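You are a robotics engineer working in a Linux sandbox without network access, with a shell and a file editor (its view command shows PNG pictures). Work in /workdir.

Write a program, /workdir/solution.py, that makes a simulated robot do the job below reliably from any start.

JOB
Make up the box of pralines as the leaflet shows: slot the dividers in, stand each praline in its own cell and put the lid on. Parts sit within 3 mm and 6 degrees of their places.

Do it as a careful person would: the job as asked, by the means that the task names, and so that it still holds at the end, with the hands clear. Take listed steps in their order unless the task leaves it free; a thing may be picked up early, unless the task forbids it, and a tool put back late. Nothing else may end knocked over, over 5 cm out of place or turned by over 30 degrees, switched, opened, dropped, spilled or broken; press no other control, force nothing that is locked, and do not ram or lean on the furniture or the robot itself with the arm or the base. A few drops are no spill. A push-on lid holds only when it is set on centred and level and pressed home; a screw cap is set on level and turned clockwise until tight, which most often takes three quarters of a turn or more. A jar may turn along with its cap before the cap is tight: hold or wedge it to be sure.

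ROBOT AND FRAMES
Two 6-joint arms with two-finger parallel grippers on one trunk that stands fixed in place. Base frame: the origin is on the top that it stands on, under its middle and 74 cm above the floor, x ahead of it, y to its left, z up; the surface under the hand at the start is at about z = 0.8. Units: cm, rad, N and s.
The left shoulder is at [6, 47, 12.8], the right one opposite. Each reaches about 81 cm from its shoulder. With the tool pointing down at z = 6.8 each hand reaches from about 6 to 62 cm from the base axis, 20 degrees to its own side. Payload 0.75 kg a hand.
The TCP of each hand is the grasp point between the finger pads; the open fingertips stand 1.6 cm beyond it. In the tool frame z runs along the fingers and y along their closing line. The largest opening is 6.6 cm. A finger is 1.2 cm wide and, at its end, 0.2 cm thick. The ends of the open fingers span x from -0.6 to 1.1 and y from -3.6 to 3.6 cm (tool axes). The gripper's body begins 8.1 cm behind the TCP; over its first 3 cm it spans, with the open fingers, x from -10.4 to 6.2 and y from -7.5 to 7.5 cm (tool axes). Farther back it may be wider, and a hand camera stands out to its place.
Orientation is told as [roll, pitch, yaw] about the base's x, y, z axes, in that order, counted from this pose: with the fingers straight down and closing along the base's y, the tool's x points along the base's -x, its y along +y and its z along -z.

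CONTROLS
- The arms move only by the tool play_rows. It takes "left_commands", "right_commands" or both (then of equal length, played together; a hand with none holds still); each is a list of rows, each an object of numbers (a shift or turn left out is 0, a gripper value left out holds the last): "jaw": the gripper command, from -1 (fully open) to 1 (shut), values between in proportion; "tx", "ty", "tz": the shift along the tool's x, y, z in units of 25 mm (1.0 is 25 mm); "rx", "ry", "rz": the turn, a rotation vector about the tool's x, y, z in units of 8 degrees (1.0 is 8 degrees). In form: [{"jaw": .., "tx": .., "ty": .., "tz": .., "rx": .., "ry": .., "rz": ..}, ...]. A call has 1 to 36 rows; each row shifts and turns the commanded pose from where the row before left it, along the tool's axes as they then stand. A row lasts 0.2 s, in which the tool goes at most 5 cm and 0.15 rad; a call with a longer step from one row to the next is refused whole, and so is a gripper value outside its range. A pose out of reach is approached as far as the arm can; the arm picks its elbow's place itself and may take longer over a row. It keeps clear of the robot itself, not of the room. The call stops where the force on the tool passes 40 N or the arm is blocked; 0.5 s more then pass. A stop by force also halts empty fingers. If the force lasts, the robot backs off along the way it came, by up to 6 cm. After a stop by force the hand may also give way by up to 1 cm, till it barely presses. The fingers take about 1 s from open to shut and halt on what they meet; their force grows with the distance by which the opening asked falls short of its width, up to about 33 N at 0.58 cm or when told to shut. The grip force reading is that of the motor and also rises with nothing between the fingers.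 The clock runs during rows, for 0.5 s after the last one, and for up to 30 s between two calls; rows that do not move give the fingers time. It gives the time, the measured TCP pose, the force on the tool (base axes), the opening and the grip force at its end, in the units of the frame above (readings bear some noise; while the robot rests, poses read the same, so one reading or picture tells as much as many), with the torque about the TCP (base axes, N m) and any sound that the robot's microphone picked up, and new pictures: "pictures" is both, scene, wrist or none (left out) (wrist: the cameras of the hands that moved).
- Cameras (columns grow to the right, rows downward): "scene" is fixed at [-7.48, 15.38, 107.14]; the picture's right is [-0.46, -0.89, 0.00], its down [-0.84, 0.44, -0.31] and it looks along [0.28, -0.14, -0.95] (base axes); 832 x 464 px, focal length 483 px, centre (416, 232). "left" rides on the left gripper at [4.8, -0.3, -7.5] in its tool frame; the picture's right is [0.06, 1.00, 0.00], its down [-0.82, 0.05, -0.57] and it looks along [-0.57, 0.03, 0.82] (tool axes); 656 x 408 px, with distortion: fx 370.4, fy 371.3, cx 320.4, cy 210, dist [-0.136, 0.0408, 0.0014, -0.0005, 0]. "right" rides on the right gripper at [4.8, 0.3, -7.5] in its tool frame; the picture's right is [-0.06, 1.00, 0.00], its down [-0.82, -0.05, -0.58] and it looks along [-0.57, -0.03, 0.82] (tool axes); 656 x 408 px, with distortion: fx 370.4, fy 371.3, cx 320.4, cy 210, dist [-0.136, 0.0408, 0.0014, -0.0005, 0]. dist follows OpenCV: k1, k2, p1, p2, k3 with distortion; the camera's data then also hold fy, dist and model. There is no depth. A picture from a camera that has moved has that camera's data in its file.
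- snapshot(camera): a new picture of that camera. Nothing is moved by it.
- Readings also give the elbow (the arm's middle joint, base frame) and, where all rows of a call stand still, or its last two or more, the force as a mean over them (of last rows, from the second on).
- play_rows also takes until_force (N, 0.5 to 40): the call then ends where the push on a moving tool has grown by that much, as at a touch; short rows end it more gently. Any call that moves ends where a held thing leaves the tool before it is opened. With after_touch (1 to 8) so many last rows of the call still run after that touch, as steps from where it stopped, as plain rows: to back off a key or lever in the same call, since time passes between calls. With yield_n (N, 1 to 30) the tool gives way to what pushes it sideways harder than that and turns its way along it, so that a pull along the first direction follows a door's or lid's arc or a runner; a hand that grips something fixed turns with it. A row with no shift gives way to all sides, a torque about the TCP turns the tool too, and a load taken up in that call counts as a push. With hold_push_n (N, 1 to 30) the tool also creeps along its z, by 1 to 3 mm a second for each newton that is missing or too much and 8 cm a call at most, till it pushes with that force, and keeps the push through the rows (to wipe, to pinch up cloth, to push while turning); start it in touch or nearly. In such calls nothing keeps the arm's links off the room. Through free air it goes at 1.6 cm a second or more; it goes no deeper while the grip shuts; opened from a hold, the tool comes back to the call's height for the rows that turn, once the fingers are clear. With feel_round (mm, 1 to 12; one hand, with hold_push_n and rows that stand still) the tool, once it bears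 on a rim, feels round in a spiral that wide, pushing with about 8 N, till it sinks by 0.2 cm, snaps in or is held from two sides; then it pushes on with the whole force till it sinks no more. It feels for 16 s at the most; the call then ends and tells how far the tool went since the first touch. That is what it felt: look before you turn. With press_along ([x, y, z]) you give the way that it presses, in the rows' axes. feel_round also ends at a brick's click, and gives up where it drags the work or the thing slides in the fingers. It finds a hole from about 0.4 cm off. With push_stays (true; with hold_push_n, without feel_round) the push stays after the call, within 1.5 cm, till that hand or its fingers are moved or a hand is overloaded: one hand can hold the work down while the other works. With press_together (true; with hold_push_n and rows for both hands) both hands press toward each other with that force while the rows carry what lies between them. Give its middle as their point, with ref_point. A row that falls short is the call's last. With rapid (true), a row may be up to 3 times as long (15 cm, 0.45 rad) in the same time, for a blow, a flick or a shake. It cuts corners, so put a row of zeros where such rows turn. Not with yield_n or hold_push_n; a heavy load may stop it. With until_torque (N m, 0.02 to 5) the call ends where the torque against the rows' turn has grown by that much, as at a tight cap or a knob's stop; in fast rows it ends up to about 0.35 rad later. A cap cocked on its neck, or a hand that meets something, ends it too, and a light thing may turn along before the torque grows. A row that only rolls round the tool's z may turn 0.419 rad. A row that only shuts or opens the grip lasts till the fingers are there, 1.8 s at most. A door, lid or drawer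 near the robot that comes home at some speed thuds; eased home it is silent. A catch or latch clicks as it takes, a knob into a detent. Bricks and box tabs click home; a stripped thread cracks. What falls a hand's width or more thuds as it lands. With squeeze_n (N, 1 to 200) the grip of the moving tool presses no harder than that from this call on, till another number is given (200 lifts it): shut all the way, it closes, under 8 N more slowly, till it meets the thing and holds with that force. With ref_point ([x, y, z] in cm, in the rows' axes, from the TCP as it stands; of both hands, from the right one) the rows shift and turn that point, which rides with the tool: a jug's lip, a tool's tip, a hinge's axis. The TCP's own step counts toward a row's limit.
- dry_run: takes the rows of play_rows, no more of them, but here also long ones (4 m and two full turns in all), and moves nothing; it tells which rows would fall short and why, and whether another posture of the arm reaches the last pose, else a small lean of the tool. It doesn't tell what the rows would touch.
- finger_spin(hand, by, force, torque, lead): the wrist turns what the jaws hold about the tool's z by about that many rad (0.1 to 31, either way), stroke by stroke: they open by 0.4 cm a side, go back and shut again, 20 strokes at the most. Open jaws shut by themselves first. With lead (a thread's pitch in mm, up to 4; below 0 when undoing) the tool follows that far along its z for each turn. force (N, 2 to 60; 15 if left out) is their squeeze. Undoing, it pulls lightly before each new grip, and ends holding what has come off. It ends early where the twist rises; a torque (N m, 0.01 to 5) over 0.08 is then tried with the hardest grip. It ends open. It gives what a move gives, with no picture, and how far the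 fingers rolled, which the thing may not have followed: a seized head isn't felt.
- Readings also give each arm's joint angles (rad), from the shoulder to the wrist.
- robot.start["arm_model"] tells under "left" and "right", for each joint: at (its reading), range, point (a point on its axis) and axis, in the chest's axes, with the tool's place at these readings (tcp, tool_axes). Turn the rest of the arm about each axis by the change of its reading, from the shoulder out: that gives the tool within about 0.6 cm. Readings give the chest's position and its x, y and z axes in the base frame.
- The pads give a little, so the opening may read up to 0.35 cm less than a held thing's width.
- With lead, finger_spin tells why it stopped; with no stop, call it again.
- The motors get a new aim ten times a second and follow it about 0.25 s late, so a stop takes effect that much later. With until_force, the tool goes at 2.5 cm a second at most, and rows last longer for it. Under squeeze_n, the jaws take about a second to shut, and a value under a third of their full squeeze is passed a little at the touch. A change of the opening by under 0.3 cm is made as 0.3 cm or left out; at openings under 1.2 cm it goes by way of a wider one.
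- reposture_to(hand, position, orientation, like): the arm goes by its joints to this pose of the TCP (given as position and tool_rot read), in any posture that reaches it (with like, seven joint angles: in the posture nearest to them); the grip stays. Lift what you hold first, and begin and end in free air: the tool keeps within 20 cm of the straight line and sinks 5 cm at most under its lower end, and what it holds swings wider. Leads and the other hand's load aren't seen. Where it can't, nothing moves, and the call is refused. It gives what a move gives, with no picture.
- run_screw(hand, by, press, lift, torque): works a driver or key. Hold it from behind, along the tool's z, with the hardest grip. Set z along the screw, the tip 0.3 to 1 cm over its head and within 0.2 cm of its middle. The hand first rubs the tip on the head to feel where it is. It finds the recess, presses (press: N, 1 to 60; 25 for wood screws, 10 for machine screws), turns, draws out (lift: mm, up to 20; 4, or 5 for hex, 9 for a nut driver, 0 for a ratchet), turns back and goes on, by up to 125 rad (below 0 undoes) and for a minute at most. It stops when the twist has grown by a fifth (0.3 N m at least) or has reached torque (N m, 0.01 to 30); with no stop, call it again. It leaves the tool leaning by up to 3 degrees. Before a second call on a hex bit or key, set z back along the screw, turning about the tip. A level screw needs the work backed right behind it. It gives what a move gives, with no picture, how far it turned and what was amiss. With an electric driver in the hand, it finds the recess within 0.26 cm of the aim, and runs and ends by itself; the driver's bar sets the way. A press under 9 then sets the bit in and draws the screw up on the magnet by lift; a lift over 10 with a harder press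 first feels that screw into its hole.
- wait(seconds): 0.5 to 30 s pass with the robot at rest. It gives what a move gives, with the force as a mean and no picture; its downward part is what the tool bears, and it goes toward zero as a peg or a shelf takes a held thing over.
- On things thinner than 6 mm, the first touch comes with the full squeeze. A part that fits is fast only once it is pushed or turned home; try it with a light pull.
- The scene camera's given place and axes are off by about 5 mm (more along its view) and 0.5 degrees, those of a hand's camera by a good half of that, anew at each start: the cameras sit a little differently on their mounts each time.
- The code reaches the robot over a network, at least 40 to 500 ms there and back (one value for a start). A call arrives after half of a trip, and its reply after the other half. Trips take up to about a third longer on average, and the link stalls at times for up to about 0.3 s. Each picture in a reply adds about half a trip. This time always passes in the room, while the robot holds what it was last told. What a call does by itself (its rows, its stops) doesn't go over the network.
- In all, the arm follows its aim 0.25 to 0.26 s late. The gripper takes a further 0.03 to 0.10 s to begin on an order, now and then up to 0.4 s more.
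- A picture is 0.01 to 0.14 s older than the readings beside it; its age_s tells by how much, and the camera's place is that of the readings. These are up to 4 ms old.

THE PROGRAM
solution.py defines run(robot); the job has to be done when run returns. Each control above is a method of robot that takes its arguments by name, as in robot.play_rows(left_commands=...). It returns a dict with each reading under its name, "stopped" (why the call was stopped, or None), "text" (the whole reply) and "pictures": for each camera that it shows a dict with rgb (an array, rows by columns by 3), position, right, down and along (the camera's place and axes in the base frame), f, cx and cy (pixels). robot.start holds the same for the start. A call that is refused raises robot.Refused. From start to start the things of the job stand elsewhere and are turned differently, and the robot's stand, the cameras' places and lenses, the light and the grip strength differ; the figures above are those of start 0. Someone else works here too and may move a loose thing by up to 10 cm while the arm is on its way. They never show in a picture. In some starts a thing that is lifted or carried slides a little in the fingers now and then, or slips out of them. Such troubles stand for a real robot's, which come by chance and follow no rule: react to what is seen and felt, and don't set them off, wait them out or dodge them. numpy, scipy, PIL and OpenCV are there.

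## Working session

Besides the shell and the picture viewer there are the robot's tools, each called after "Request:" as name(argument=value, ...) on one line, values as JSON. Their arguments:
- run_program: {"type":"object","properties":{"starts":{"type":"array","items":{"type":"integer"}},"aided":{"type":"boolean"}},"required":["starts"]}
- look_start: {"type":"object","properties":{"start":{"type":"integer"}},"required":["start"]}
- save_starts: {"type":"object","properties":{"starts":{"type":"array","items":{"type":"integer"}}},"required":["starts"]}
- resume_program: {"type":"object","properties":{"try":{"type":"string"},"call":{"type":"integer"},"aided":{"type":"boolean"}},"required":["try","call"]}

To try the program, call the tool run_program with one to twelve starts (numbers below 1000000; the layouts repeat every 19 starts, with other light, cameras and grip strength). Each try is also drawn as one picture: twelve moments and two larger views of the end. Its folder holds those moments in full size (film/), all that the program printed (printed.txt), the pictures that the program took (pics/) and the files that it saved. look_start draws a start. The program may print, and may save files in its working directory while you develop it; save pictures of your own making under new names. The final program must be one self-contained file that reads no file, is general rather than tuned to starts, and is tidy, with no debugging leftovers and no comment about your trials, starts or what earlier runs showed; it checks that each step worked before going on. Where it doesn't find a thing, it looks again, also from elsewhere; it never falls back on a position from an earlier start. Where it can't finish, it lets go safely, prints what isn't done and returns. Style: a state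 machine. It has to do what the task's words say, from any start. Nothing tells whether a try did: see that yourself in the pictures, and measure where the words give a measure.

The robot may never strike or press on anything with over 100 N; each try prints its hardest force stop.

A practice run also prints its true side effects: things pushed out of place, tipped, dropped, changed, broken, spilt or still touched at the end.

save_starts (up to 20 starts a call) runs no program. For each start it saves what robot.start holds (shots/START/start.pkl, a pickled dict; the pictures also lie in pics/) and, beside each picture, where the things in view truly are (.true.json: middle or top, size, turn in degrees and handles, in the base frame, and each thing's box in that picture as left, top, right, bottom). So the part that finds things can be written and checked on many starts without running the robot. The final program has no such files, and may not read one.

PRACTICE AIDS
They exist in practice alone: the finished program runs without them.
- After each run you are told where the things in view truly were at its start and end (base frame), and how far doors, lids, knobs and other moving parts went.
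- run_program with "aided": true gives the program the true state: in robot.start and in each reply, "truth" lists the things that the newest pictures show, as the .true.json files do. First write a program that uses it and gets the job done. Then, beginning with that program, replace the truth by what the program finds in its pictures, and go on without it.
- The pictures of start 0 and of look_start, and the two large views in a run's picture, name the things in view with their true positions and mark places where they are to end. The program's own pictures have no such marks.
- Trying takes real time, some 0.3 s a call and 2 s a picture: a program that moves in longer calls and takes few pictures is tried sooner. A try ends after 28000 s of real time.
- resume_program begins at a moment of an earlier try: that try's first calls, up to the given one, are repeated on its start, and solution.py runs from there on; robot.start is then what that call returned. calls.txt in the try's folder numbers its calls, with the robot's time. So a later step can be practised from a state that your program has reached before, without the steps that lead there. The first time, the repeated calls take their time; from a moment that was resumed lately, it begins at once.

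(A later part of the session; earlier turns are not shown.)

```bash
cd /workdir && cat src/90_job.py
```

```text
# ---------------------------------------------------------------- the job

PATIENCE = 24  # so many setbacks and moves by way of the table without progress end the job
SURE = 1000  # the merit of a thing whose place is known
SURVEY = {"left": [(14, 14, 0.3), (36, 4, 0.5), (46, 20, 0.3), (44, 38, 0), (22, 30, 0.3)],
          "right": [(14, -10, -0.3), (36, -6, -0.5), (46, -20, -0.3), (44, -42, 0), (28, -44, 0), (22, -26, -0.3)]}


class Job:
    """The state machine. Each state is a method that does one step and returns the next state, or raises Setback.

    Getting ready: set_up_cameras, find_box, calibrate, survey, find_rack.
    Each divider: post_watch, take_divider, slot_divider, leave_divider.
    Each praline and the lid: choose, inspect (look_around, centre), decide, take, lift, put or put_lid, release.
    Checks: check_cell (centre), check_box, check_lid.
    """

    def __init__(self, robot):
        self.robot = robot
        self.left, self.right = self.arms = [Arm(robot, "left"), Arm(robot, "right")]
        self.calibration = Calibration(self.arms)
        self.slotted, self.things = [], []  # the dividers that are in, and the loose things that are known
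        self.filled, self.unchecked, self.askew = [], [], set()  # cells
        self.box_checked, self.lid_in_way, self.lid_on = True, False, False
        self.surveys = self.setbacks = self.detours = self.centrings = 0
        self.room = self.pictures = self.thing = self.plan = self.grip = self.lid_home = self.at_work = None

    def progress(self):
        return len(self.slotted) + len(self.filled) - len(self.unchecked)

    def recover(self, state, setback):
        """The state to go on from after a setback. A grip that has failed is noted, so that another is tried."""
        print("Setback:", setback)
        if not isinstance(setback, Setback): import traceback; note("VALUE ERROR", traceback.format_exc())  #D
        self.setbacks += 1
        if state in (self.take, self.lift):
            self.room.mishaps.append(self.thing.pose @ self.plan.grip)
        return getattr(setback, "state", None) or (self.decide if state == self.take else state)

    # ---- looking

    def park(self, arm):
        arm.travel(tool_at((33, 42 * arm.side, 26), 0, 0.1), 18)

    def employ(self, arm):
        """Have the other hand out of the way."""
        self.at_work, other = arm, self.right if arm is self.left else self.left
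        if distance(other.pose[:3, 3], (33, 42 * other.side)) > 3 or other.pose[2, 3] < 20:
            self.park(other)

    def glance(self, arm, x, y, twist=0.0):
        """A picture of a place on the table and of all around it, from high up."""
        arm.travel(arm.viewpoint(np.array([x, y, 0.0]), 35, twist, -0.25), 18)
        return arm.look()

    def sight(self, arm, name, shape, view, span=1.0):
        """Look at a fixed thing from a viewpoint and, if it is there, calibrate by it."""
        arm.travel(arm.viewpoint(self.calibration.pose_of(name)[:3, 3] + 2 * UP, *view), 8)
        picture = arm.look()
        pose = invert(picture.pose) @ self.calibration.pose_of(name)
        fit = shape.search(picture, pose, span)
        note(name, arm.name, picture.index, fit.share, fit.agreeing, mm(difference(picture.pose @ fit.pose, self.calibration.pose_of(name))))  #D
        if fit.share > max(0.62, 0.75 - 0.04 * self.setbacks) and fit.agreeing > 60:
            self.calibration.add(name, picture, fit)
            return True
        return False

    def locate(self, picture, name, shape):
        """The pose of a fixed thing as a hand sees it from where it is now."""
        expected = self.calibration.pose_of(name)
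        fit = shape.fit(picture, invert(picture.pose) @ expected, (0.15, 0.006), (6, 4, 3, 2))
        note("  locate", name, picture.index, fit.share, fit.agreeing, mm(difference(picture.arm.pose, picture.pose @ fit.pose @ invert(expected) @ picture.arm.pose))[:3])  #D
        return picture.pose @ fit.pose if fit.agreeing > 25 else expected

    # ---- getting ready

    def set_up_cameras(self):
        """Find how each camera sits on its hand."""
        for arm in self.arms:
            self.park(arm)
            wide = arm.look()
            arm.open_to(1.4)
            arm.mount = fit_mount([wide, arm.look()], arm.mount)
            arm.open_to(WIDEST)
        return self.find_box

    def find_box(self):
        """Look for the box with the scene camera and with the right hand, each time from another place."""
        scene = Picture(self.robot.snapshot(camera="scene")["pictures"]["scene"])
        record(scene)  #D
        away, angle = min(self.setbacks, 3), 2.4 * self.setbacks
        nearer = self.glance(self.right, 27 + 3 * away * np.cos(angle), 3 + 6 * away * np.sin(angle))
        for patch in sorted(blue_patches(nearer) + blue_patches(scene), key=lambda patch: -patch[3])[:4]:
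            note("patch", np.array(patch))  #D
            self.calibration.places["box"] = np.array(patch[:3])
            if self.sight(self.right, "box", BoxShape(), (32, 0, -0.1), 3.5):
                return self.calibrate
        raise Setback("the box was not found")

    def calibrate(self):
        """Find the joint errors of both arms by looking at the box from several sides."""
        for arm in (self.right, self.left):
            seen = arm is self.right or self.sight(arm, "box", BoxShape(), (32, 0, -0.1), 3.5)
            for view in ((27, -0.6, 0), (25, 0.7, 0), (24, 0, 0.3)):
                seen += self.sight(arm, "box", BoxShape(), view, (3.5, 2, 1, 1)[seen])
            if seen < 3:
                raise Setback(f"the {arm.name} hand does not see the box well")
            if arm is self.right:
                self.park(arm)
        return self.survey

    def survey(self):
        """Look over the whole table with both hands, each time from somewhat different places."""
        STATE["tag"] = "survey"  #D
        self.pictures, swing, aside = [], 0.4 * np.sin(2.2 * self.surveys), 9 * np.sin(1.3 * self.surveys) ** 3
        self.surveys += 1
        for arm in (self.left, self.right):
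            self.employ(arm)
            for x, y, twist in SURVEY[arm.name]:
                self.pictures.append(self.glance(arm, x, y + aside * arm.side, twist + swing))
        self.park(self.right)
        self.room = self.left.room = self.right.room = Room(self.pictures, self.calibration.pose_of("box"))
        self.things = self.room.spot(self.pictures)
        self.room.bow = next((thing.place for thing in self.things if thing.kind is LID), None)
        note("things", [(t.kind.name[:2], round(float(t.merit)), t.place[:2].round()) for t in self.things])  #D
        return self.find_rack if len(self.slotted) < len(DIVIDERS) else self.choose

    def find_rack(self):
        """Find the rack of dividers among the wooden things that the survey has shown."""
        box, shape = self.calibration.places["box"], RackShape(DIVIDERS)
        patches = [patch for p in self.pictures for patch in wooden_patches(p) if distance(patch, box) > 15]
        for patch in sorted(patches, key=lambda patch: distance(patch, box))[:4]:
            self.calibration.places["rack"] = np.r_[patch[:2], box[2]]
            if (self.sight(self.left, "rack", shape, (28, 0, -0.1), 3)
                    and self.sight(self.left, "rack", shape, (22, -0.9, 0))):
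                return self.post_watch
        raise Setback("the rack was not found", self.survey)

    # ---- dividers

    def divider_grip(self, divider):
        """The tool's pose in the divider's frame. It leans where the arm would else be too straight to move finely."""
        slot, spare = shift(z=4) @ self.calibration.pose_of("box") @ divider.in_box, 4 if divider.long else 2.5
        pinch = 0, -1.0 if divider.long else 0, DIVIDER_HEIGHT - 0.95
        grips = [tool_at(pinch, -np.pi / 2, lean) @ invert(TIPS) for lean in np.radians([0, 8, 16, 24, 30])]
        return next((grip for grip in grips if self.left.chain.reaches(slot @ grip, spare)), grips[-1])

    def post_watch(self):
        """Set the right hand where it sees the face of the next dividers and is out of the left one's way."""
        box, long = self.calibration.pose_of("box"), DIVIDERS[len(self.slotted)].long
        work = [shift(z=rise) @ box @ divider.in_box @ self.divider_grip(divider)
                for divider in DIVIDERS if divider.long == long for rise in (0, divider.show_height + 1)]
        twist = bearing(box[:3, 0]) + (0.7 if long else 1.5) - bearing(box[:3, 3] - self.right.chain.shoulder)
        views = [self.right.viewpoint(box[:3, 3] + 2.5 * UP, gap, twist, 0.25) for gap in range(28, 46)]
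        view = next((view for view in views if min(gap_between_hands(view, pose) for pose in work) > 5), views[-1])
        note("watch gap", 28 + [v is view for v in views].index(True))  #D
        self.right.travel(view, 14)
        return self.take_divider

    def take_divider(self):
        """Draw the next divider out of the rack by its upper edge."""
        divider, arm = DIVIDERS[len(self.slotted)], self.left
        STATE["tag"] = f"div{len(self.slotted)}"  #D
        grip = self.divider_grip(divider)
        arm.open_to(1.8)
        arm.travel(shift(z=1.6) @ self.calibration.pose_of("rack") @ divider.in_rack @ grip, 8)
        slot = self.locate(arm.look(), "rack", RackShape(DIVIDERS[len(self.slotted):])) @ divider.in_rack
        arm.approach(slot @ grip, 0.12, 3, UP)
        arm.squeeze(HARDEST)
        note("  grip", arm.opening, arm.grip_force)  #D
        self.grip = to_pose(to_vector(invert(slot) @ arm.pose @ invert(grip)) * [0, 1, 1, 1, 0, 0]) @ grip
        arm.move(shift(z=3) @ arm.pose, speed=1)
        return self.slot_divider

    def watch_divider(self, divider, box, expected, spans=()):
        """Fit the divider as the right hand sees it, near an expected pose in the box."""
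        picture, tool = self.right.look(), invert(box) @ self.left.pose
        seen = invert(picture.pose) @ self.locate(picture, "box", BoxShape(self.slotted))
        fit = fit_divider(picture, seen, self.slotted, divider, expected, tool, spans)  #D
        LOG[-1]["extra"] = dict(box=seen, div=fit.pose, k=len(self.slotted), tool=tool)  #D
        note("  watch", fit.share, fit.agreeing, "slip", mm(to_vector(self.grip @ invert(tool) @ fit.pose))[1:4], "at", mm(to_vector(invert(divider.in_box) @ fit.pose)))  #D
        return fit  #D
        return fit_divider(picture, seen, self.slotted, divider, expected, tool, spans)

    def correct_grip(self, divider, box):
        """See how the divider truly sits in the fingers."""
        expected = invert(box) @ self.left.pose @ invert(self.grip)
        held = self.watch_divider(divider, box, expected, (0.6, 1.5))
        if held.share < 0.45 or held.agreeing < 25:
            state = self.take_divider if self.left.opening < 0.04 else self.slot_divider
            raise Setback("the divider does not show in the fingers", state)
        slip = to_vector(invert(held.pose) @ expected) * [0, 1, 1, 1, 0, 0]
        self.grip = to_pose(slip * np.where(np.abs(slip) < [1, 0.15, 0.15, 0.008, 1, 1], 0.5, 1)) @ self.grip

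    def slot_divider(self):
        """Lead the lower end of the tilted divider into its slot and against the wall, then level the divider down."""
        divider, arm = DIVIDERS[len(self.slotted)], self.left
        box, tilt = self.calibration.pose_of("box"), 0.5 / divider.half_length
        groping = min(0.07 + 0.01 * self.setbacks, 0.13) * np.sin(2.4 * self.setbacks)
        aside = -0.01 - groping if divider.long else 0.05 + groping

        def tool_for(along, height, pitch, slot=divider.in_box):
            return box @ slot @ shift(aside, along, height) @ turn(x=pitch) @ self.grip

        def miss(goal):
            return difference(arm.pose, goal)[:3] @ (box @ divider.in_box)[:3, :3]

        in_view = (divider if divider.long else DIVIDERS[2]).in_box
        arm.travel(tool_for(0.3, divider.show_height, tilt, in_view), min(9, arm.pose[2, 3] + 1))
        box = self.locate(arm.look(), "box", BoxShape(self.slotted))
        self.correct_grip(divider, box)
        if not divider.long:
            arm.move(tool_for(0.3, 3.5, tilt))
            box = self.locate(arm.look(), "box", BoxShape(self.slotted))
        above, inside = tool_for(0.2, 2.75, tilt), tool_for(-0.2, 1.45, tilt)
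        arm.approach(above, origin=unit(difference(above, inside)[:3]))
        peek_both(self, "P1")  #D
        arm.move(inside, speed=0.2, trust=0)
        peek_both(self, "P2")  #D
        note("  P2", 10 * miss(inside), arm.reply["left_wrist_force"])  #D
        aside -= 0.8 * miss(inside)[0]
        arm.move(tool_for(-0.22, 0.95, 0.8 * tilt), tool_for(-0.03, 0.45, 0), speed=0.2, trust=0)
        peek_both(self, "P3")  #D
        note("  P3", 10 * (miss(tool_for(-0.03, 0.45, 0)) + [aside, 0, 0]), arm.reply["left_wrist_force"])  #D
        if miss(tool_for(0, 0.45, 0))[2] < 0.35:
            arm.move(tool_for(0.03, -0.45, 0), speed=0.25, trust=0)
            arm.bear_down(14 if miss(tool_for(0, 0, 0))[2] > 0.1 else 9)
        note("  P4", mm(to_vector(invert(box @ divider.in_box) @ arm.pose @ invert(self.grip))), arm.reply["left_wrist_force"])  #D
        if miss(tool_for(0, 0, 0))[2] < 0.5 and self.gap_under(divider, box) < 0.8:
            arm.open_to(1.3)
            if self.gap_under(divider, box) < 0.24:
                return self.leave_divider
            arm.squeeze(HARDEST)
        arm.move(tool_for(0, 3.3, 0), speed=0.6, trust=0)
        raise Setback("the divider did not go into its slots")

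    def gap_under(self, divider, box):
        """How far the higher end of a divider in its slots is seen to be over the floor of the box."""
        fit = self.watch_divider(divider, box, divider.in_box)
        offset = to_vector(invert(divider.in_box) @ fit.pose)
        return offset[2] + abs(offset[3]) * divider.half_length if fit.share > 0.4 else np.inf

    def leave_divider(self):
        """Draw the open fingers off a divider that was seen to be down in its slots."""
        divider = DIVIDERS[len(self.slotted)]
        self.left.move(shift(z=4) @ self.left.pose, speed=1)
        self.slotted.append(divider)
        if len(self.slotted) == len(DIVIDERS):
            return self.choose
        return self.take_divider if DIVIDERS[len(self.slotted)].long == divider.long else self.post_watch

    # ---- pralines and lid

    def seat(self, cell):
        """The pose of what belongs in a cell, or of the lid."""
        if cell == ON_TOP:
            return self.room.box @ shift(z=LID.seat_height) @ turn(z=np.pi / 2)
        return self.room.box @ shift(*cell, PATTERN[cell].seat_height)

    def seat_under(self, praline):
        """The pose that a praline would have in the middle of the cell nearest to it."""
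        seats = [self.room.box @ shift(*cell, praline.kind.seat_height) for cell in PATTERN]
        return min(seats, key=lambda seat: distance(seat[:3, 3], praline.place))
< truncated lines 264-374 >
...n(self.thing, seat):
                self.fill(cell)
                return self.choose
        self.things = distinct([self.thing] + near + self.things + outside)
        return self.centre if self.needs_centring() else self.decide

    def look_around(self):
        """Look for things around the place where one was missed."""
        arm, place = self.at_work, self.thing.place
        arm.travel(arm.viewpoint(place, 32, 0, -0.25), 8.5)
        elsewhere = [thing for thing in self.room.spot([arm.look()]) if distance(thing.place, place) > 2]
        self.things = distinct(elsewhere + self.things)
        return self.choose

    def decide(self):
        """Plan the thing's move, with the hand that has looked at it if that can do it."""
        self.centrings = 0
        plan = self.plan_move([self.at_work]) or self.plan_move(self.arms)
        if plan is None:
            self.thing.merit = 0
            raise Setback(f"no way was found to move the {self.thing.kind.name}", self.choose)
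        self.plan = plan
        note("  plan", plan.arm.name, float(plan.cost), plan.cell, plan.goal[:3, 3], "open", float(plan.opening), np.degrees([tilt_of(plan.goal)]), [np.degrees(plan.arm.chain.to_polar(x @ plan.grip)[3:]) for x in (self.thing.pose, plan.goal)])  #D
        return self.take

    def holds(self):
        arm = self.plan.arm
        return arm.taken_at is not None and 1.5 < arm.opening < 2 * self.thing.kind.body.radius + 0.6

    def take(self):
        """See that the thing is still in its place, and grip it gently."""
        arm, kind = self.plan.arm, self.thing.kind
        STATE["tag"] = f"take {kind.name}"  #D
        self.employ(arm)
        arm.open_to(self.plan.opening)
        arm.travel(shift(z=3) @ self.thing.pose @ self.plan.grip, 7.5)
        picture = self.look_at(arm, self.thing.place)
        leeway = 0.3, 0.3, 0.05, 0.002, 0.002, 0.002 if kind in ROUND else 0.05
        seen = refine_body([picture], kind, [self.thing.pose], leeway)
        note("  before", len(LOG) - 1, float(seen.merit), mm(difference(seen.pose, self.thing.pose)))  #D
        LOG[-1]["extra"] = dict(kind=kind.name, pose=seen.pose)  #D
        if seen.merit < 0.5 * kind.least_merit:
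            raise Setback(f"the {kind.name} has moved", self.inspect)
        pose = invert(picture.correction) @ seen.pose
        if kind is LID and self.lid_home is None:
            self.lid_home = stood_up(pose)
        arm.approach(pose @ self.plan.grip, *((0.1, 3) if picture.box is None else (0.05, 5)))
        arm.squeeze(kind.squeeze)
        note("  grip", arm.opening, arm.grip_force, "tips", (picture.correction @ arm.pose @ TIPS)[2, 3])  #D
        hard_squeeze(self, arm)  #D
        self.grip = invert(pose) @ arm.pose
        self.grip = self.grip @ shift(y=invert(self.grip)[1, 3])
        self.grip[:3, :3] = self.plan.grip[:3, :3]
        return self.lift

    def lift(self):
        """Raise the thing a little, and see that it stays in the fingers."""
        arm, kind = self.plan.arm, self.thing.kind
        if self.holds():
            arm.move(shift(z=3) @ arm.taken_at, speed=1)
        if not self.holds():
            arm.open_to(self.plan.opening)
            arm.lift_off()
            raise Setback(f"the fingers do not hold the {kind.name}", self.inspect)
        self.things = [thing for thing in self.things if thing is not self.thing]
        self.box_checked &= kind is LID or not self.room.at_box(self.thing.place)
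        return self.put_lid if kind is LID else self.put

    def hover(self, rise, height, load=()):
        """Carry the thing to some way over its goal; give a picture of it, and its pose if it has not slid."""
        arm, kind = self.plan.arm, self.thing.kind
        test_drop(self, arm, rise, height, load)  #D
        if self.holds():
            arm.travel(shift(z=rise) @ self.plan.goal @ self.grip, height, 2.2, load)
        if not self.holds():
            arm.open_to(WIDEST)
            self.box_checked, self.lid_in_way = False, kind is LID
            raise Setback(f"the {kind.name} slipped out of the fingers", self.survey)
        return arm.look(), arm.pose @ invert(self.grip)

    def turn_back(self):
        """Change the plan so that the thing is set down where it came from."""
        self.plan.goal, self.plan.cell = shift(z=0.25) @ self.thing.pose, None
        raise Setback(f"the {self.thing.kind.name} has slid in the fingers")

    def put(self):
        """Lower the praline to the table, or as deep into its cell as the fingers fit between the dividers."""
        arm, kind, cell, goal = self.plan.arm, self.thing.kind, self.plan.cell, self.plan.goal
        STATE["tag"] = f"put {kind.name}"  #D
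        picture, expected = self.hover(3, 8)
        held = refine_body([picture], kind, [expected], (0.06, 0.06, 0.3, 0.002, 0.002, 0.002))
        note("  held", picture.index, float(held.merit), arm.opening, mm(difference(held.pose, expected)))  #D
        LOG[-1]["extra"] = dict(kind=kind.name, pose=held.pose)  #D
        if cell and kind is not CHERRY and tilt_of(search_body([picture], kind, [held.place]).pose) > 0.25:
            self.turn_back()
        if held.merit > 0.35 * kind.least_merit:
            self.grip = invert(held.pose) @ arm.pose
        rise = max(0.1, self.room.least_rise(goal @ self.grip, arm.opening + 0.1))
        if cell:
            goal = self.see_box(picture, held) @ invert(self.room.box) @ goal
        arm.approach(shift(z=rise + 0.45) @ goal @ self.grip, 0.06 if cell else 0.15)
        arm.move(shift(z=rise) @ goal @ self.grip, speed=0.25, trust=0)
        note("  down", float(rise), mm(difference(arm.pose, shift(z=rise) @ goal @ self.grip))[:3], arm.reply[f"{arm.name}_wrist_force"])  #D
        peek(arm, "low")  #D
        return self.release

    def put_lid(self):
        """Lower the lid straight onto the box, or onto the table, and press it lightly."""
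        arm, goal = self.plan.arm, self.plan.goal
        STATE["tag"] = "put lid"  #D
        picture, expected = self.hover(4.5, 11, apply(invert(self.grip), LID_OUTLINE))
        turned = [expected @ turn(z=yaw) for yaw, in lattice((0.3, 0.05))]
        held = refine_body([picture], LID, turned, (0.15, 0.15, 0.15, 0.03, 0.03, 0.06), 0)
        note("  held", picture.index, float(held.merit), arm.opening, mm(difference(held.pose, expected)))  #D
        LOG[-1]["extra"] = dict(kind=LID.name, pose=held.pose)  #D
        slid = difference(held.pose, expected)
        if self.plan.cell and (held.merit < LID.least_merit or np.hypot(*slid[3:5]) > 0.09):
            self.turn_back()
        if held.merit > LID.least_merit:
            self.grip = invert(nudge(expected, slid * [1, 1, 1, 0, 0, 1])) @ arm.pose
        if self.plan.cell:
            goal = self.see_box(picture) @ invert(self.room.box) @ goal
        arm.approach(shift(z=2.5) @ goal @ self.grip, origin=1.4 * UP)
        arm.move(shift(z=-0.25) @ goal @ self.grip, speed=0.3, trust=0)
        note("  lid", mm(difference(arm.pose, goal @ self.grip)), arm.reply[f"{arm.name}_wrist_force"])  #D
        return self.release

    def release(self):
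        """Let go of the thing, and note where it now is."""
        arm, kind, cell = self.plan.arm, self.thing.kind, self.plan.cell
        arm.open_to(arm.opening + (0.34 if cell in PATTERN else 1.2))
        peek(arm, "open")  #D
        arm.lift_off()
        if cell == ON_TOP:
            return self.check_lid
        if cell:
            self.fill(cell)
        else:
            self.things.append(Thing(kind, stood_up(self.plan.goal), SURE))
            self.lid_in_way = False
            self.detours += 1
        return self.choose

    # ---- checks

    def check_cell(self):
        """See that a praline stands upright in the middle of its cell."""
        cell = self.unchecked[-1]
        kind, seat = PATTERN[cell], self.seat(cell)
        STATE["tag"] = f"check {kind.name}"  #D
        self.thing = search_body(self.study(seat[:3, 3]), kind, [seat[:3, 3]])
        LOG[-1]["extra"] = dict(kind=kind.name, pose=self.thing.pose, cell=cell)  #D
        note("  CELL", kind.name, cell, len(LOG) - 1, float(self.thing.merit), mm(offset_from(seat, self.thing)), np.array(STATE["rival"]))  #D
        if self.needs_centring():
            return self.centre
        self.unchecked.pop()
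        self.centrings = 0
        if not stands_in(self.thing, seat):
            self.filled.remove(cell)
            self.box_checked = False
            raise Setback(f"a {kind.name} does not stand in its cell", self.choose)
        self.askew.discard(cell)
        if not is_centred(self.thing, seat, 0.29):
            self.askew.add(cell)
        return self.choose

    def centre(self):
        """Push a praline into the middle of its cell, to stay or to be gripped, by closing the fingers on its top."""
        kind, seat = self.thing.kind, self.seat_under(self.thing)
        look_again = self.check_cell if self.unchecked else self.inspect
        STATE["tag"] = f"centre {kind.name}"  #D
        self.centrings += 1
        offset = offset_from(seat, self.thing)
        across = bearing(seat[:3, 0]) + bearing(offset) - (0 if kind in ROUND else wrap(bearing(offset), np.pi / 2))
        play = 2 * np.hypot(*offset[:2]) + (0.4 if kind in ROUND else 0.85)
        opening = min(kind.body.width(self.thing.pose, turn(z=across)[:3, 0]) + play, PITCH + 0.15)
        planner = Planner(self.room, self.arms, Thing(kind, seat))
        plan = best_plan(plan for arm in self.arms for plan in planner.pinches(arm, across, opening))
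        if plan is None:
            return look_again
        self.plan, arm = plan, plan.arm
        rise = self.room.least_rise(seat @ plan.grip, opening)
        self.employ(arm)
        arm.open_to(opening)
        arm.travel(shift(z=3) @ seat @ plan.grip, 8)
        arm.approach(invert(self.look_at(arm, seat[:3, 3]).correction) @ shift(z=rise) @ seat @ plan.grip, 0.06)
        peek(arm, "around")  #D
        arm.squeeze(kind.squeeze)
        note("  centre", arm.name, float(rise), arm.opening, arm.grip_force)  #D
        peek(arm, "pinched")  #D
        arm.open_to(arm.opening + 0.5)
        arm.lift_off()
        return look_again

    def check_box(self):
        """See that all that was put into the box is still in its place, and that nothing else has got into it."""
        STATE["tag"] = "check box"  #D
        pictures = self.study(self.room.box[:3, 3] + RIM * UP, 12)
        spotted = [thing for thing in self.room.spot(pictures, self.seated())
                   if thing.kind is not LID and self.room.at_box(thing.place)]
        strays = [Thing(stray.kind, stray.pose, SURE) for stray in self.confirm(pictures, spotted)]
        strays += [Thing(self.thing.kind, self.seat(cell), SURE) for cell in PATTERN
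                   if cell not in self.filled and not self.room.is_empty(cell, pictures)]
        self.things = distinct(strays + self.things)
        for cell in self.filled:
            seen = search_body(pictures, PATTERN[cell], [self.seat(cell)[:3, 3]])
            note("  AUDIT", PATTERN[cell].name, cell, pictures[0].index, float(seen.merit), mm(offset_from(self.seat(cell), seen)), np.array(STATE["rival"]))  #D
            if not (stands_in(seen, self.seat(cell)) and is_centred(seen, self.seat(cell), 0.2)):
                self.unchecked.append(cell)
        self.box_checked = True
        return self.choose

    def check_lid(self):
        """See that the lid is down on the box, square and in the middle, and that the pralines are still in place."""
        STATE["tag"] = "check lid"  #D
        seat = self.seat(ON_TOP)
        pictures = self.study(seat[:3, 3], 12)
        lid = search_body(pictures, LID, [seat[:3, 3]])
        note("  LID", len(LOG) - 3, float(lid.merit), mm(offset_from(seat, lid)), np.array(STATE["rival"]))  #D
        shaken = sum(has_shifted(praline, pictures) for praline in self.seated()) >= 3
        if stands_in(lid, seat) and is_centred(lid, seat, 0.24) and offset_from(seat, lid)[2] < 0.3 and not shaken:
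            self.lid_on = True
            return None
        self.lid_in_way = shaken or lid.merit < LID.least_merit or distance(lid.place, seat[:3, 3]) > 1
        self.box_checked = not self.lid_in_way
        self.things = [lid]
        raise Setback("pralines have shifted under the lid" if shaken else "the lid does not sit well", self.choose)

    def finish(self):
        """Set down what is still held, clear the hands and tell what is not done."""
        for arm in self.arms:
            try:
                if arm.taken_at is not None:
                    arm.travel(shift(z=0.3) @ arm.taken_at, 11, 2.2)
                    arm.open_to(arm.opening + 0.6)
                    arm.lift_off()
                self.park(arm)
            except Setback as setback:
                print(setback)
        counts = {"dividers not slotted in": len(DIVIDERS) - len(self.slotted),
                  "pralines not in their cells": len(PATTERN) - len(self.filled),
                  "pralines not seen to be in the middle of their cells": len(self.askew.union(self.unchecked)),
                  "lid not on": int(not self.lid_on)}
        missing = [f"{what}: {count}" for what, count in counts.items() if count]
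        print("Not done: " + "; ".join(missing) if missing else "The box is made up.")


def offset_from(seat, thing):
    """How a thing is shifted and turned from a seat, leaving out turns that make no difference to it."""
    offset = to_vector(invert(seat) @ stood_up(thing.pose))
    offset[5] = 0 if thing.kind in ROUND else wrap(offset[5], np.pi if thing.kind is LID else np.pi / 2)
    return offset


def stands_in(thing, seat):
    return (thing.merit > 0.7 * thing.kind.least_merit and tilt_of(thing.pose) < UPRIGHT
            and np.linalg.norm(thing.place - seat[:3, 3]) < 1.1)


def is_centred(thing, seat, tolerance):
    offset = offset_from(seat, thing)
    return np.hypot(*offset[:2]) < tolerance and abs(offset[5]) < 0.3 * tolerance


def has_shifted(praline, pictures):
    """Whether a praline shows clearly, and off the middle of its cell."""
    seen = refine_body(pictures, praline.kind, [praline.pose], (1, 1, 0.1, 0.002, 0.002, 0.05), 0.6)
    return stands_in(seen, praline.pose) and not is_centred(seen, praline.pose, 0.27)


def run(robot):
    robot = Spy(robot)  #D
    job = Job(robot)
    state, progress = job.set_up_cameras, 0
    while state and job.setbacks + job.detours < PATIENCE:
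        try:
            note("STATE", state.__name__, robot.calls, robot.clock)  #D
            if job.progress() >= STOP_AT or robot.calls > MAX_CALLS: break  #D
            state = state()
        except (Setback, ValueError) as setback:  # a fit that has nothing to go by raises ValueError
            state = job.recover(state, setback)
        if job.progress() > progress:
            progress, job.setbacks, job.detours = job.progress(), 0, 0
    job.finish()
run = saving(run)  #D
```

```bash
cd /workdir && cat src/40_arm.py
```

```text
# ---------------------------------------------------------------- arms

MOVING_JOINTS = [0, 1, 3, 4, 5, 6]
FRICTION = np.array([2.7, 11, 5, 3, 3, 2.5]) / 1000  # how far each joint trails its command
SAG = np.array([0, 15, 5, 0, 0, 0]) / 1000  # how far its load draws it off
WIDEST, HARDEST = 6.6, 200  # the largest opening and squeeze
TRUNK_RADIUS = 3.5
KNUCKLES = [(0, -2.9, -2.2), (0, 2.9, -2.2), (0, -4.7, -6.2), (0, 4.7, -6.2), (3.5, 0, -9.2)]  # in the tool's frame
ROW_UNITS = np.repeat([2.5, np.radians(8)], 3)
# About where each camera sits in the frame of its tool, as a shift and a rotation vector.
MOUNTS = {"left": np.array([4.625, -0.19, -7.629, -0.49, -0.462, 1.46]),
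          "right": np.array([4.688, 0.236, -7.522, -0.469, -0.499, 1.574])}


class Chain:
    """The kinematics of one arm."""

    def __init__(self, model, chest):
        self.home = np.array(model["at"])[MOVING_JOINTS]
        self.points = np.array(model["point"])[MOVING_JOINTS] + chest
        self.axes = unit(np.array(model["axis"])[MOVING_JOINTS])
        self.tool = shift(*(chest + model["tcp"]))
        self.tool[:3, :3] = Rotation.from_matrix(np.array(model["tool_axes"]).T).as_matrix()
        self.shoulder = self.points[1]
        self.wrist = apply(invert(self.tool), self.points[4])
        self.upper_arm, self.forearm = np.linalg.norm(np.diff(self.points[[1, 2, 4]], axis=0), axis=1)

    def links(self, joints):
        """How each link has moved from where it was at the start."""
        links = [np.eye(4)]
        for point, axis, angle in zip(self.points, self.axes, joints - self.home):
            link = turn(*(axis * angle))
            link[:3, 3] = point - link[:3, :3] @ point
            links.append(links[-1] @ link)
        return np.array(links[1:])

    def pose(self, joints):
        return self.links(joints)[-1] @ self.tool

    def jacobian(self, joints):
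        links = self.links(joints)
        axes = np.einsum("nij,nj->ni", links[:, :3, :3], self.axes)
        points = np.einsum("nij,nj->ni", links[:, :3, :3], self.points) + links[:, :3, 3]
        return np.r_[np.cross(axes, (links[-1] @ self.tool)[:3, 3] - points).T, axes.T]

    def solve(self, pose, joints):
        """The joint angles next to the given ones that put the tool at pose."""
        for _ in range(25):
            jacobian, error = self.jacobian(joints), difference(pose, self.pose(joints))
            step = np.linalg.solve(jacobian.T @ jacobian + 1e-5 * np.eye(6), jacobian.T @ error)
            joints = joints + step * 0.4 / max(0.4, np.abs(step).max())
            if np.abs(step).max() < 1e-4:
                break
        return joints

    def slack(self, pose):
        """How far the arm is from being stretched out with the tool at pose."""
        return self.upper_arm + self.forearm - np.linalg.norm(apply(pose, self.wrist) - self.shoulder)

    def trunk_gap(self, pose):
        """How far the hand keeps in front of the trunk, or on its own side of it."""
        points = apply(pose, HAND)[:, :2] * [1, np.sign(self.shoulder[1])]
        return np.linalg.norm(points.clip(0), axis=1).min() - TRUNK_RADIUS

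    def foot_gap(self, pose):
        """How far the hand keeps from the space that the arm leaves round its own foot and over it."""
        points = apply(pose, KNUCKLES) - [*self.shoulder[:2], 3.9]
        from_foot = np.linalg.norm((np.abs(points) - [3, 3, 0]).clip(0), axis=1)
        return min(from_foot.min() - 9.7, np.linalg.norm(points[:, :2], axis=1).min() - 6.7)

    def body_gap(self, pose):
        return min(self.trunk_gap(pose), self.foot_gap(pose))

    def reaches(self, pose, spare=0.8):
        """Whether a pose is well within the joints' ranges, and away from the body and from a straight wrist."""
        wrist = apply(pose, self.wrist) - self.shoulder
        length, outward = np.linalg.norm(wrist), unit(wrist * [1, 1, 0])
        if length > self.upper_arm + self.forearm - spare or wrist @ outward < 10 or self.body_gap(pose) < 1.3:
            return False
        pitch = np.arcsin(wrist[2] / length) - np.arccos(
            (length ** 2 + self.forearm ** 2 - self.upper_arm ** 2) / (2 * length * self.forearm))
        forearm = np.cos(pitch) * outward + np.sin(pitch) * UP
        bend_axis = np.cross(forearm, pose[:3, 2])
        return (0.3 < np.arccos(forearm @ pose[:3, 2]) < 2.08 and bend_axis @ np.cross(UP, outward) > 0.15
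                and unit(bend_axis) @ pose[:3, 1] > -0.9)

    def to_polar(self, pose):
        """A pose as radius, bearing and height about the shoulder, with the tool's lean and twist."""
        place = pose[:3, 3] - self.shoulder * [1, 1, 0]
        facing = turn(z=-bearing(place)) @ pose
        axis = np.cross(-UP, facing[:3, 2])
        lean = unit(axis) * np.arccos(np.clip(-facing[2, 2], -1, 1))
        twist = bearing(-(turn(*-lean) @ facing)[:3, 0])
        return np.array([np.hypot(*place[:2]), bearing(place), place[2], lean[0], lean[1], twist])

    def from_polar(self, polar):
        radius, angle, height, lean_x, lean_y, twist = polar
        return (on_table(*self.shoulder[:2], angle) @ shift(radius, 0, height) @ turn(lean_x, lean_y)
                @ turn(z=twist) @ POINTING_DOWN)


class Arm:
    """One arm, moved by true poses: its joint errors and the lag from friction are made up for."""

    def __init__(self, robot, name):
        self.robot, self.name = robot, name
        self.side = 1 if name == "left" else -1
        self.chain = Chain(robot.start["arm_model"][name], np.array(robot.start["chest position"]))
        self.joint_errors = np.zeros(6)
        self.read(robot.start)
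        self.command = self.joints
        self.ways = np.zeros(6)
        self.mount = to_pose(MOUNTS[name])
        self.room = None
        self.taken_at = None  # where the fingers shut on what they hold

    def read(self, reply):
        self.reading = shift(*reply[f"{self.name}_position"])
        self.reading[:3, :3] = Rotation.from_euler("xyz", reply[f"{self.name}_tool_rot"]).as_matrix()
        self.reading = self.reading @ POINTING_DOWN
        self.joints = self.chain.solve(self.reading, np.array(reply[f"{self.name}_joint angles"])[MOVING_JOINTS])
        self.opening = reply[f"{self.name}_opening"]
        self.push = reply[f"{self.name}_wrist_force"][2]
        self.grip_force = reply[f"{self.name}_grip_force"]  #D
        self.reply = reply  #D

    @property
    def pose(self):
        return self.chain.pose(self.joints + self.joint_errors)

    def play(self, rows, **options):
        for first in range(0, len(rows), 36):
            try:
                reply = self.robot.play_rows(**{f"{self.name}_commands": rows[first:first + 36]}, **options)
            except self.robot.Refused as refusal:
                self.command = self.joints
                raise Setback(f"a move of the {self.name} arm was refused: {refusal}")
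            self.read(reply)
            stop = reply["stopped"] or reply.get(f"{self.name} hand out of reach, approached as far as the arm can")
            if stop:
                if self.room:
                    self.room.mishaps.append(self.chain.pose(self.command + self.joint_errors))
                self.command = self.joints
                if "left the tool" in stop:
                    self.taken_at = None
                raise Setback(f"the {self.name} arm was stopped: {stop}")

    def joints_for(self, pose):
        """The readings at which the tool is truly at a pose."""
        return self.chain.solve(pose, self.joints + self.joint_errors) - self.joint_errors

    def command_for(self, joints, ways):
        """The command under which the joints, moving in the given ways, come to these angles."""
        load = np.hypot(*(apply(self.chain.pose(joints), self.chain.wrist) - self.chain.shoulder)[:2]) / 42
        return joints - SAG * [0, load, 1, 1, 1, 1] + ways * FRICTION * [1, load, 1, 1, 1, 1]

    def rows_to(self, command):
        """Take up a new command, and give the rows that lead to it from the last one."""
        step = to_vector(invert(self.chain.pose(self.command)) @ self.chain.pose(command)) / ROW_UNITS
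        pieces = int(max(np.linalg.norm(step[:3]) / 1.9, np.linalg.norm(step[3:]))) + 1
        self.command = command
        return [dict(zip(("tx", "ty", "tz", "rx", "ry", "rz"), (step / pieces).tolist()))] * pieces

    def follow(self, path, trust=0.7):
        """Go through joint angles, and put a share of what is missed at the end down to drift of the command."""
        rows, last, ways = [], self.joints, np.zeros(6)
        for joints in path:
            change = joints - last
            moving = np.abs(change) > np.where(change * self.ways < 0, 0.001 + 0.35 * FRICTION, 0.0015)
            self.ways = np.where(moving, np.sign(change), self.ways)
            ways, last = np.where(moving, self.ways, ways), np.where(moving, joints, last)
            rows += self.rows_to(np.where(ways != 0, self.command_for(joints, ways), self.command))
        self.play(rows + [{}])
        if trust:
            LAGS.append((self.name, self.joints.copy(), ways, self.joints - path[-1], len(rows), STATE["tag"]))  #D
            self.command = np.clip(self.command + trust * np.abs(ways) * (self.joints - path[-1]),
                                   self.command_for(self.joints, -1.5), self.command_for(self.joints, 1.5))

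    def move(self, *goals, speed=2.5, **options):
        """Go along straight lines through poses, at speed cm a row, easing into the last."""
        path, pose, joints = [], self.pose, self.joints + self.joint_errors
        for goal in goals:
            change = difference(goal, pose)
            count = int(np.ceil(max(np.linalg.norm(change[:3]) / speed, np.linalg.norm(change[3:]) / 0.1, 1)))
            shares = np.arange(1, count + 1) / count
            if goal is goals[-1]:
                shares = np.r_[shares[:-1], 1 - 0.4 / count, 1 - 0.12 / count, 1]
            for share in shares:
                joints = self.chain.solve(self.within_reach(nudge(pose, share * change)), joints)
                path.append(joints - self.joint_errors)
            pose = goal
        self.follow(path, **options)

    def travel(self, goal, height, speed=3.5, load=()):
        """Swing round the shoulder to a pose, no lower on the way than height.

        load are points of a wide thing in the tool's frame, which is kept level and clear.
        """
        start, end = (self.chain.to_polar(pose) for pose in (self.pose, goal))
        corners = [start.copy(), end.copy()]
        for corner in corners:
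            corner[2] = max(corner[2], height)
        count = int(np.ceil(np.abs((corners[1] - corners[0]) / [3, 0.06, 3, 0.08, 0.08, 0.1]).max() * 3.5 / speed))
        poses = [self.off_body(self.chain.from_polar(polar)) for polar in np.linspace(*corners, count + 1)]
        for pose in poses if len(load) else ():
            pose[:3, :3] = (turn(z=bearing(pose[:3, 1]) - bearing(goal[:3, 1])) @ goal)[:3, :3]
        if self.room:
            poses = [self.room.make_way(pose, load) for pose in poses]
        self.move(*poses[int(start[2] >= height):len(poses) - int(end[2] >= height)], goal, speed=speed * 1.3)

    def approach(self, goal, tolerance=0.07, tries=5, origin=2.3 * UP):
        """Come to a pose from a little way off, again and again, until the tool is close enough to it.

        Every joint runs in over some way, so that it is known on which side its friction leaves it.
        """
        target = self.joints_for(goal)
        straight = self.joints_for(self.within_reach(shift(*origin) @ goal)) - target
        run_up = np.where(straight < 0, -1, 1) * np.maximum(np.abs(straight), 0.008)
        shares = (1, 1, 1, 0.7, 0.45, 0.2, 0) if np.linalg.norm(origin) < 1.5 else (1, 1, 0.7, 0.45, 0.25, 0.1, 0)
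        for count in range(tries):
            way_back = [target + share * straight for share in (0.3, 0.6, 1)] if count else []
            self.follow(way_back + [target + share * run_up for share in shares], 1.4 / (2 + count))
            error = difference(goal, self.pose)
            if np.abs(error * [1, 1, 0.4, 4, 4, 8]).max() < tolerance * (1 + 0.15 * count):
                break
        note("  approach", count + 1, error * np.repeat([10, 57.3], 3))  #D
        self.check_arrival(goal, 0.8)

    def bear_down(self, force):
        """Lower the command bit by bit until the tool pushes down with a force."""
        for _ in range(4):
            if self.push < force:
                lower = self.chain.solve(shift(z=-0.25) @ self.chain.pose(self.command), self.command)
                self.play(self.rows_to(lower) + [{}])

    def check_arrival(self, goal, tolerance):
        if np.linalg.norm(difference(goal, self.pose)[:3]) > tolerance:
            self.command = self.joints
            raise Setback(f"the {self.name} hand did not get to its place")

    def viewpoint(self, target, gap, twist=0.0, lean=0.0):
        """A pose from which the camera looks at a place, twisted and leant from looking outward."""
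        pose = tool_at((0, 0, 0), bearing(target - self.chain.shoulder) + twist, lean)
        camera = pose @ self.mount
        return self.within_reach(self.off_body(shift(*(target - camera[:3, 3] - gap * camera[:3, 2])) @ pose), 1.5)

    def within_reach(self, pose, spare=0.4):
        """The pose, drawn level towards the shoulder as far as needed."""
        inward = unit((self.chain.shoulder - apply(pose, self.chain.wrist)) * [1, 1, 0])
        for _ in range(5):
            pose = shift(*(inward * max(0.0, spare - self.chain.slack(pose)))) @ pose
        return pose

    def off_body(self, pose):
        """The pose, drawn level as far as needed to keep well off the trunk and off the arm's own foot."""
        outward = unit((pose[:3, 3] - self.chain.shoulder) * [1, 1, 0])
        for _ in range(5):
            lack = max(0.0, 2.5 - self.chain.trunk_gap(pose))
            pose = shift(0.7 * lack, 0.7 * lack * self.side) @ pose
            pose = shift(*(outward * max(0.0, 3.5 - self.chain.foot_gap(pose)))) @ pose
        return pose

    def open_to(self, width):
        self.taken_at = None
        self.play([{"jaw": float(np.clip(1 - 2 * width / WIDEST, -1, 1))}])

    def squeeze(self, force):
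        self.play([{"jaw": 1.0}], squeeze_n=force)
        self.taken_at = self.pose

    def lift_off(self):
        """Draw the open fingers straight up and out."""
        self.move(shift(z=0.8) @ self.pose, shift(z=3.5) @ self.pose, speed=0.6, trust=0)

    def look(self):
        picture = Picture(self.robot.snapshot(camera=self.name)["pictures"][self.name], self)  #D
        record(picture)  #D
        return picture  #D
        return Picture(self.robot.snapshot(camera=self.name)["pictures"][self.name], self)
```

```bash
cd /workdir && ls runs | tail -8; grep -E "TRIAL|watch" runs/048*start76005*/printed.txt | head -70 | cut -c1-220
```

```text
046_start76005
047_start19006
047_start57017
047_start76001
047_start76005
048_start19006
048_start57017
048_start76005
STATE post_watch 58 122.4
watch gap 34
  watch 0.99 157 slip [-0.23  0.59  0.03] at [ 1.39 -1.45 33.7  -3.28  0.04  0.65]
TRIAL 0 0.07 -0.09 -2.62 29.84 -3.65 -0.19 -0.16 -0.11 0.24 16.07 -3.66 -0.02 -0.04 -0.72 1.2 9.04 -2.56 -0.15 0.11
  watch 0.99 149 slip [-0.03  0.22 -0.06] at [ 1.45 -4.17 35.12 -3.37 -0.19 -0.18]
TRIAL 0 0.13 -0.26 -2.04 27.11 -3.46 0.05 0.05 0.16 0.67 16.47 -3.77 -0.03 -0.03 -0.56 0.21 11.94 -3.3 -0.15 -0.1
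  watch 0.99 147 slip [-0.11  0.14  0.04] at [ 0.8  -2.89 35.09 -3.68  0.08  0.16]
TRIAL 0 0.2 -0.16 -1.87 27.47 -3.53 0.11 -0.06 -1.29 0.11 16.69 -3.95 -0.09 -0.15 0.41 0.15 10.26 -3.02 0.11 0.07
  watch 0.99 149 slip [-0.04 -0.05 -0.21] at [ 0.38 -4.58 35.11 -3.95 -0.24 -0.16]
TRIAL 0 0.07 0.35 -2.02 27.1 -3.68 0.03 0.05 -0.12 -0.3 15.47 -3.8 -0.07 0.09 -0.45 0.34 7.5 -2.47 -0.08 -0.02
  watch 0.99 170 slip [-0.51  0.18 -0.03] at [ 1.15 -3.89 32.05 -3.35  0.09 -0.17]
TRIAL 0 0.13 -0.2 -2.09 27.27 -3.4 0.42 0.15 0.01 0.14 15.43 -3.52 -0.04 -0.02 0.86 -0.39 11.77 -2.99 -0.55 0.21
  watch 0.99 147 slip [ 0.29 -0.03 -0.03] at [ 2.15 -2.79 34.51 -3.69 -0.19  0.05]
TRIAL 0 0.2 -0.19 -2.37 26.56 -3.74 0.15 0.19 0.23 0.64 16.42 -3.87 -0.3 -0.04 -0.49 0.54 11.16 -3.05 -0.21 -0.02
  watch 0.99 144 slip [ 0.11 -0.09  0.14] at [-0.47 -5.28 36.23 -3.7  -0.28 -0.29]
TRIAL 0 0.07 -0.42 -1.73 28.46 -3.48 -0.01 0.2 0.27 0.53 14.77 -3.5 -0.05 0.17 -0.47 0.47 8.28 -2.8 -0.11 0.07
  watch 0.98 171 slip [-0.42  0.31  0.14] at [-0.25 -4.1  32.22 -3.22  0.1  -0.25]
TRIAL 0 0.13 -0.77 -2.32 27.62 -3.52 -0.04 0.06 -0.95 0.5 17.88 -3.82 -0.12 -0.07 0.67 0.44 11.38 -3.12 -0.2 0.24
  watch 0.99 147 slip [ 0.23 -0.12 -0.27] at [ 0.37 -3.46 36.4  -4.06 -0.23 -0.13]
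TRIAL 0 0.2 -0.2 -1.97 27.96 -3.47 -0.21 -0.11 -0.58 0.52 16.21 -3.83 -0.29 -0.18 0.53 0.22 11.12 -3.19 -0.16 0.17
  watch 0.99 157 slip [-0.05 -0.1  -0.14] at [-0.99 -4.8  35.31 -4.15 -0.06 -0.38]
TRIAL 0 0.07 0.63 -2.01 26.98 -3.45 0.07 0.1 -0.55 -0.44 16.88 -3.46 0.02 0.12 0.57 -0.63 8.54 -3.0 -0.35 -0.15
  watch 0.99 159 slip [-0.07  0.02 -0.03] at [-0.18 -3.87 34.03 -3.84 -0.11 -0.19]
TRIAL 0 0.13 0.0 -1.73 27.03 -3.31 0.13 0.06 0.12 0.21 15.39 -3.56 0.05 -0.12 -0.69 0.32 10.18 -2.92 -0.13 -0.01
  watch 0.99 155 slip [ 0.02 -0.18  0.13] at [-0.32 -4.59 35.25 -3.67 -0.12 -0.2 ]
TRIAL 0 0.2 -0.52 -1.76 26.81 -3.39 -0.13 0.04 -0.98 0.34 17.74 -3.92 -0.05 -0.14 0.38 0.35 11.77 -3.05 -0.18 0.07
  watch 0.99 160 slip [-0.03 -0.17 -0.11] at [-1.04 -4.19 35.25 -3.93 -0.06 -0.05]
TRIAL 0 0.07 0.07 -2.19 29.02 -3.6 0.17 -0.05 -0.56 0.39 14.3 -3.73 0.19 -0.05 -1.04 0.39 7.4 -2.51 0.06 -0.12
  watch 0.98 169 slip [-0.56  0.36  0.03] at [-1.73 -5.99 32.61 -3.52  0.1  -0.11]
TRIAL 0 0.13 0.19 -1.79 26.54 -3.37 -0.14 0.23 -0.75 -0.13 16.24 -4.2 0.13 -0.25 -0.11 -0.22 10.38 -3.16 -0.26 -0.35
  watch 0.99 163 slip [ 0.13 -0.04 -0.11] at [-0.64 -3.61 34.66 -3.95 -0.07 -0.52]
TRIAL 0 0.2 0.04 -2.43 26.09 -3.37 0.08 0.27 -0.26 0.14 16.7 -3.97 -0.07 -0.4 -0.11 0.13 11.45 -2.99 -0.31 -0.44
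  watch 0.99 175 slip [ 0.18 -0.04  0.27] at [-1.03  2.9  32.62  3.97 -0.09 -0.37]
  watch 0.98 179 slip [0.87 0.79 4.62] at [-1.56  5.58 32.56  8.43  0.02  0.05]
  watch 0.96 144 slip [1.64 0.77 2.57] at [ 1.04  5.47 36.32  5.67 -0.4  -0.05]
  watch 0.99 180 slip [-1.71 -0.2  -6.39] at [-0.74  0.72 33.95 -3.33 -0.24 -0.32]
  watch 0.95 153 slip [0.68 0.56 4.43] at [ 0.1   4.07 34.52  7.7  -0.14 -0.06]
  watch 0.97 144 slip [1.15 0.86 3.93] at [ 1.31  4.91 35.71  6.92 -0.22 -0.02]
  watch 0.98 171 slip [1.16 1.22 3.54] at [-2.94  5.36 33.45  7.11 -0.14 -0.32]
  watch 0.99 189 slip [-0.41  0.6  -5.7 ] at [ 0.29  3.46 32.69 -2.16  0.16 -0.18]
  watch 0.96 150 slip [0.7  0.64 4.19] at [-1.62  3.23 35.13  7.31 -0.22 -0.02]
  watch 0.99 163 slip [0.94 1.15 4.09] at [-2.54  5.23 33.    7.87 -0.19 -0.06]
  watch 0.99 138 slip [1.65 1.24 4.35] at [-0.33  5.65 33.38  7.85  0.22  0.08]
  watch 0.97 143 slip [-1.08 -0.1  -4.25] at [-3.14  1.35 32.13 -1.12  0.09 -0.29]
  watch 0.98 171 slip [-1.66 -0.25 -5.6 ] at [ 1.1   0.79 31.32 -2.32  0.14  0.38]
  watch 0.99 146 slip [-0.21 -1.15 -5.85] at [-0.36  2.59 30.06 -2.02 -0.05 -0.19]
  watch 0.97 154 slip [0.44 0.5  3.88] at [-1.92  3.82 34.94  7.27 -0.24 -0.02]
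  watch 1.0 172 slip [-0.14  1.32  0.3 ] at [-0.03 -0.84  0.19 -0.35  0.16 -0.  ]
  watch 0.92 134 slip [-0.18  0.96 -0.04] at [-0.02 -0.99 -0.07 -0.69  0.11 -0.  ]
  watch 0.97 149 slip [ 0.21  0.42 -0.02] at [-2.44 -2.96 34.02 -3.2  -0.28 -0.27]
TRIAL 1 0.07 -0.51 -2.35 26.78 -3.66 0.08 0.07 -0.0 0.08 14.46 -3.78 -0.01 0.11 -0.42 1.5 7.04 -2.34 0.02 0.16
  watch 0.95 144 slip [-0.52  0.18 -0.01] at [-0.2  -4.41 34.04 -3.3  -0.59  0.1 ]
TRIAL 1 0.13 -0.13 -2.36 26.85 -3.61 0.12 -0.11 -0.52 0.14 15.6 -3.96 0.19 -0.18 -0.56 0.13 9.18 -2.8 -0.16 -0.06
  watch 0.99 146 slip [ 0.18 -0.23 -0.86] at [ 0.71 -2.01 29.51 -3.8  -0.31 -0.08]
TRIAL 1 0.2 0.37 -2.12 27.26 -3.4 0.46 0.11 -0.47 0.25 16.6 -4.1 -0.1 -0.26 -1.11 0.15 12.3 -3.52 -0.11 -0.25
  watch 0.95 167 slip [-0.19  0.17  0.12] at [ 1.28 -4.2  34.2  -3.63 -0.61 -0.04]
TRIAL 1 0.07 -0.53 -2.02 29.07 -3.64 0.0 -0.11 -0.45 0.36 15.48 -3.65 0.01 -0.04 -0.75 0.33 8.93 -2.72 -0.22 0.04
  watch 0.94 153 slip [-0.31 -0.07 -0.26] at [-0.13 -5.09 34.07 -3.83 -0.34  0.05]
TRIAL 1 0.13 0.51 -1.94 27.24 -3.65 -0.07 0.16 -0.29 0.43 15.56 -3.67 0.12 -0.0 -0.89 0.18 9.35 -2.57 -0.05 -0.17
  watch 0.96 162 slip [-0.11 -0.07 -1.17] at [ 0.61 -3.8  33.53 -4.66 -0.44 -0.13]
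TRIAL 1 0.2 -0.03 -1.49 26.24 -3.45 0.04 0.1 -0.13 0.48 16.38 -3.68 -0.22 0.01 0.4 0.5 11.97 -3.22 -0.23 0.13
  watch 0.96 176 slip [-0.22  0.02 -0.3 ] at [ 1.   -4.56 34.95 -4.09 -0.56 -0.12]
TRIAL 1 0.07 -0.36 -2.44 28.05 -3.48 -0.25 -0.18 0.46 0.2 15.65 -3.55 -0.25 0.11 -1.0 -0.01 9.02 -2.74 0.08 -0.04
  watch 0.97 145 slip [-0.54 -0.23 -0.68] at [-0.8  -5.29 33.32 -4.16 -0.11  0.13]
TRIAL 1 0.13 0.3 -1.67 27.04 -3.2 -0.18 -0.21 -0.05 0.27 17.16 -3.72 0.15 0.1 -1.04 -0.21 11.76 -3.08 -0.06 -0.24
  watch 0.99 176 slip [ 0.01  0.05 -0.57] at [ 1.1  -4.96 36.33 -4.35 -0.66 -0.07]
TRIAL 1 0.2 -0.42 -1.54 26.67 -3.38 0.16 0.19 -0.71 -0.02 17.94 -3.97 -0.08 -0.19 -0.75 -0.18 13.16 -3.27 -0.32 -0.07
  watch 0.98 185 slip [-0.1  -0.08 -0.26] at [ 0.66 -4.51 36.43 -3.97 -0.39 -0.12]
TRIAL 1 0.07 0.32 -2.06 27.87 -3.56 0.0 0.03 -0.18 0.06 14.44 -3.68 0.02 -0.07 -0.76 -0.31 8.1 -2.81 -0.11 0.08
  watch 0.94 148 slip [-0.37 -0.35 -0.55] at [ 0.57 -3.84 32.95 -3.93 -0.23  0.01]
```

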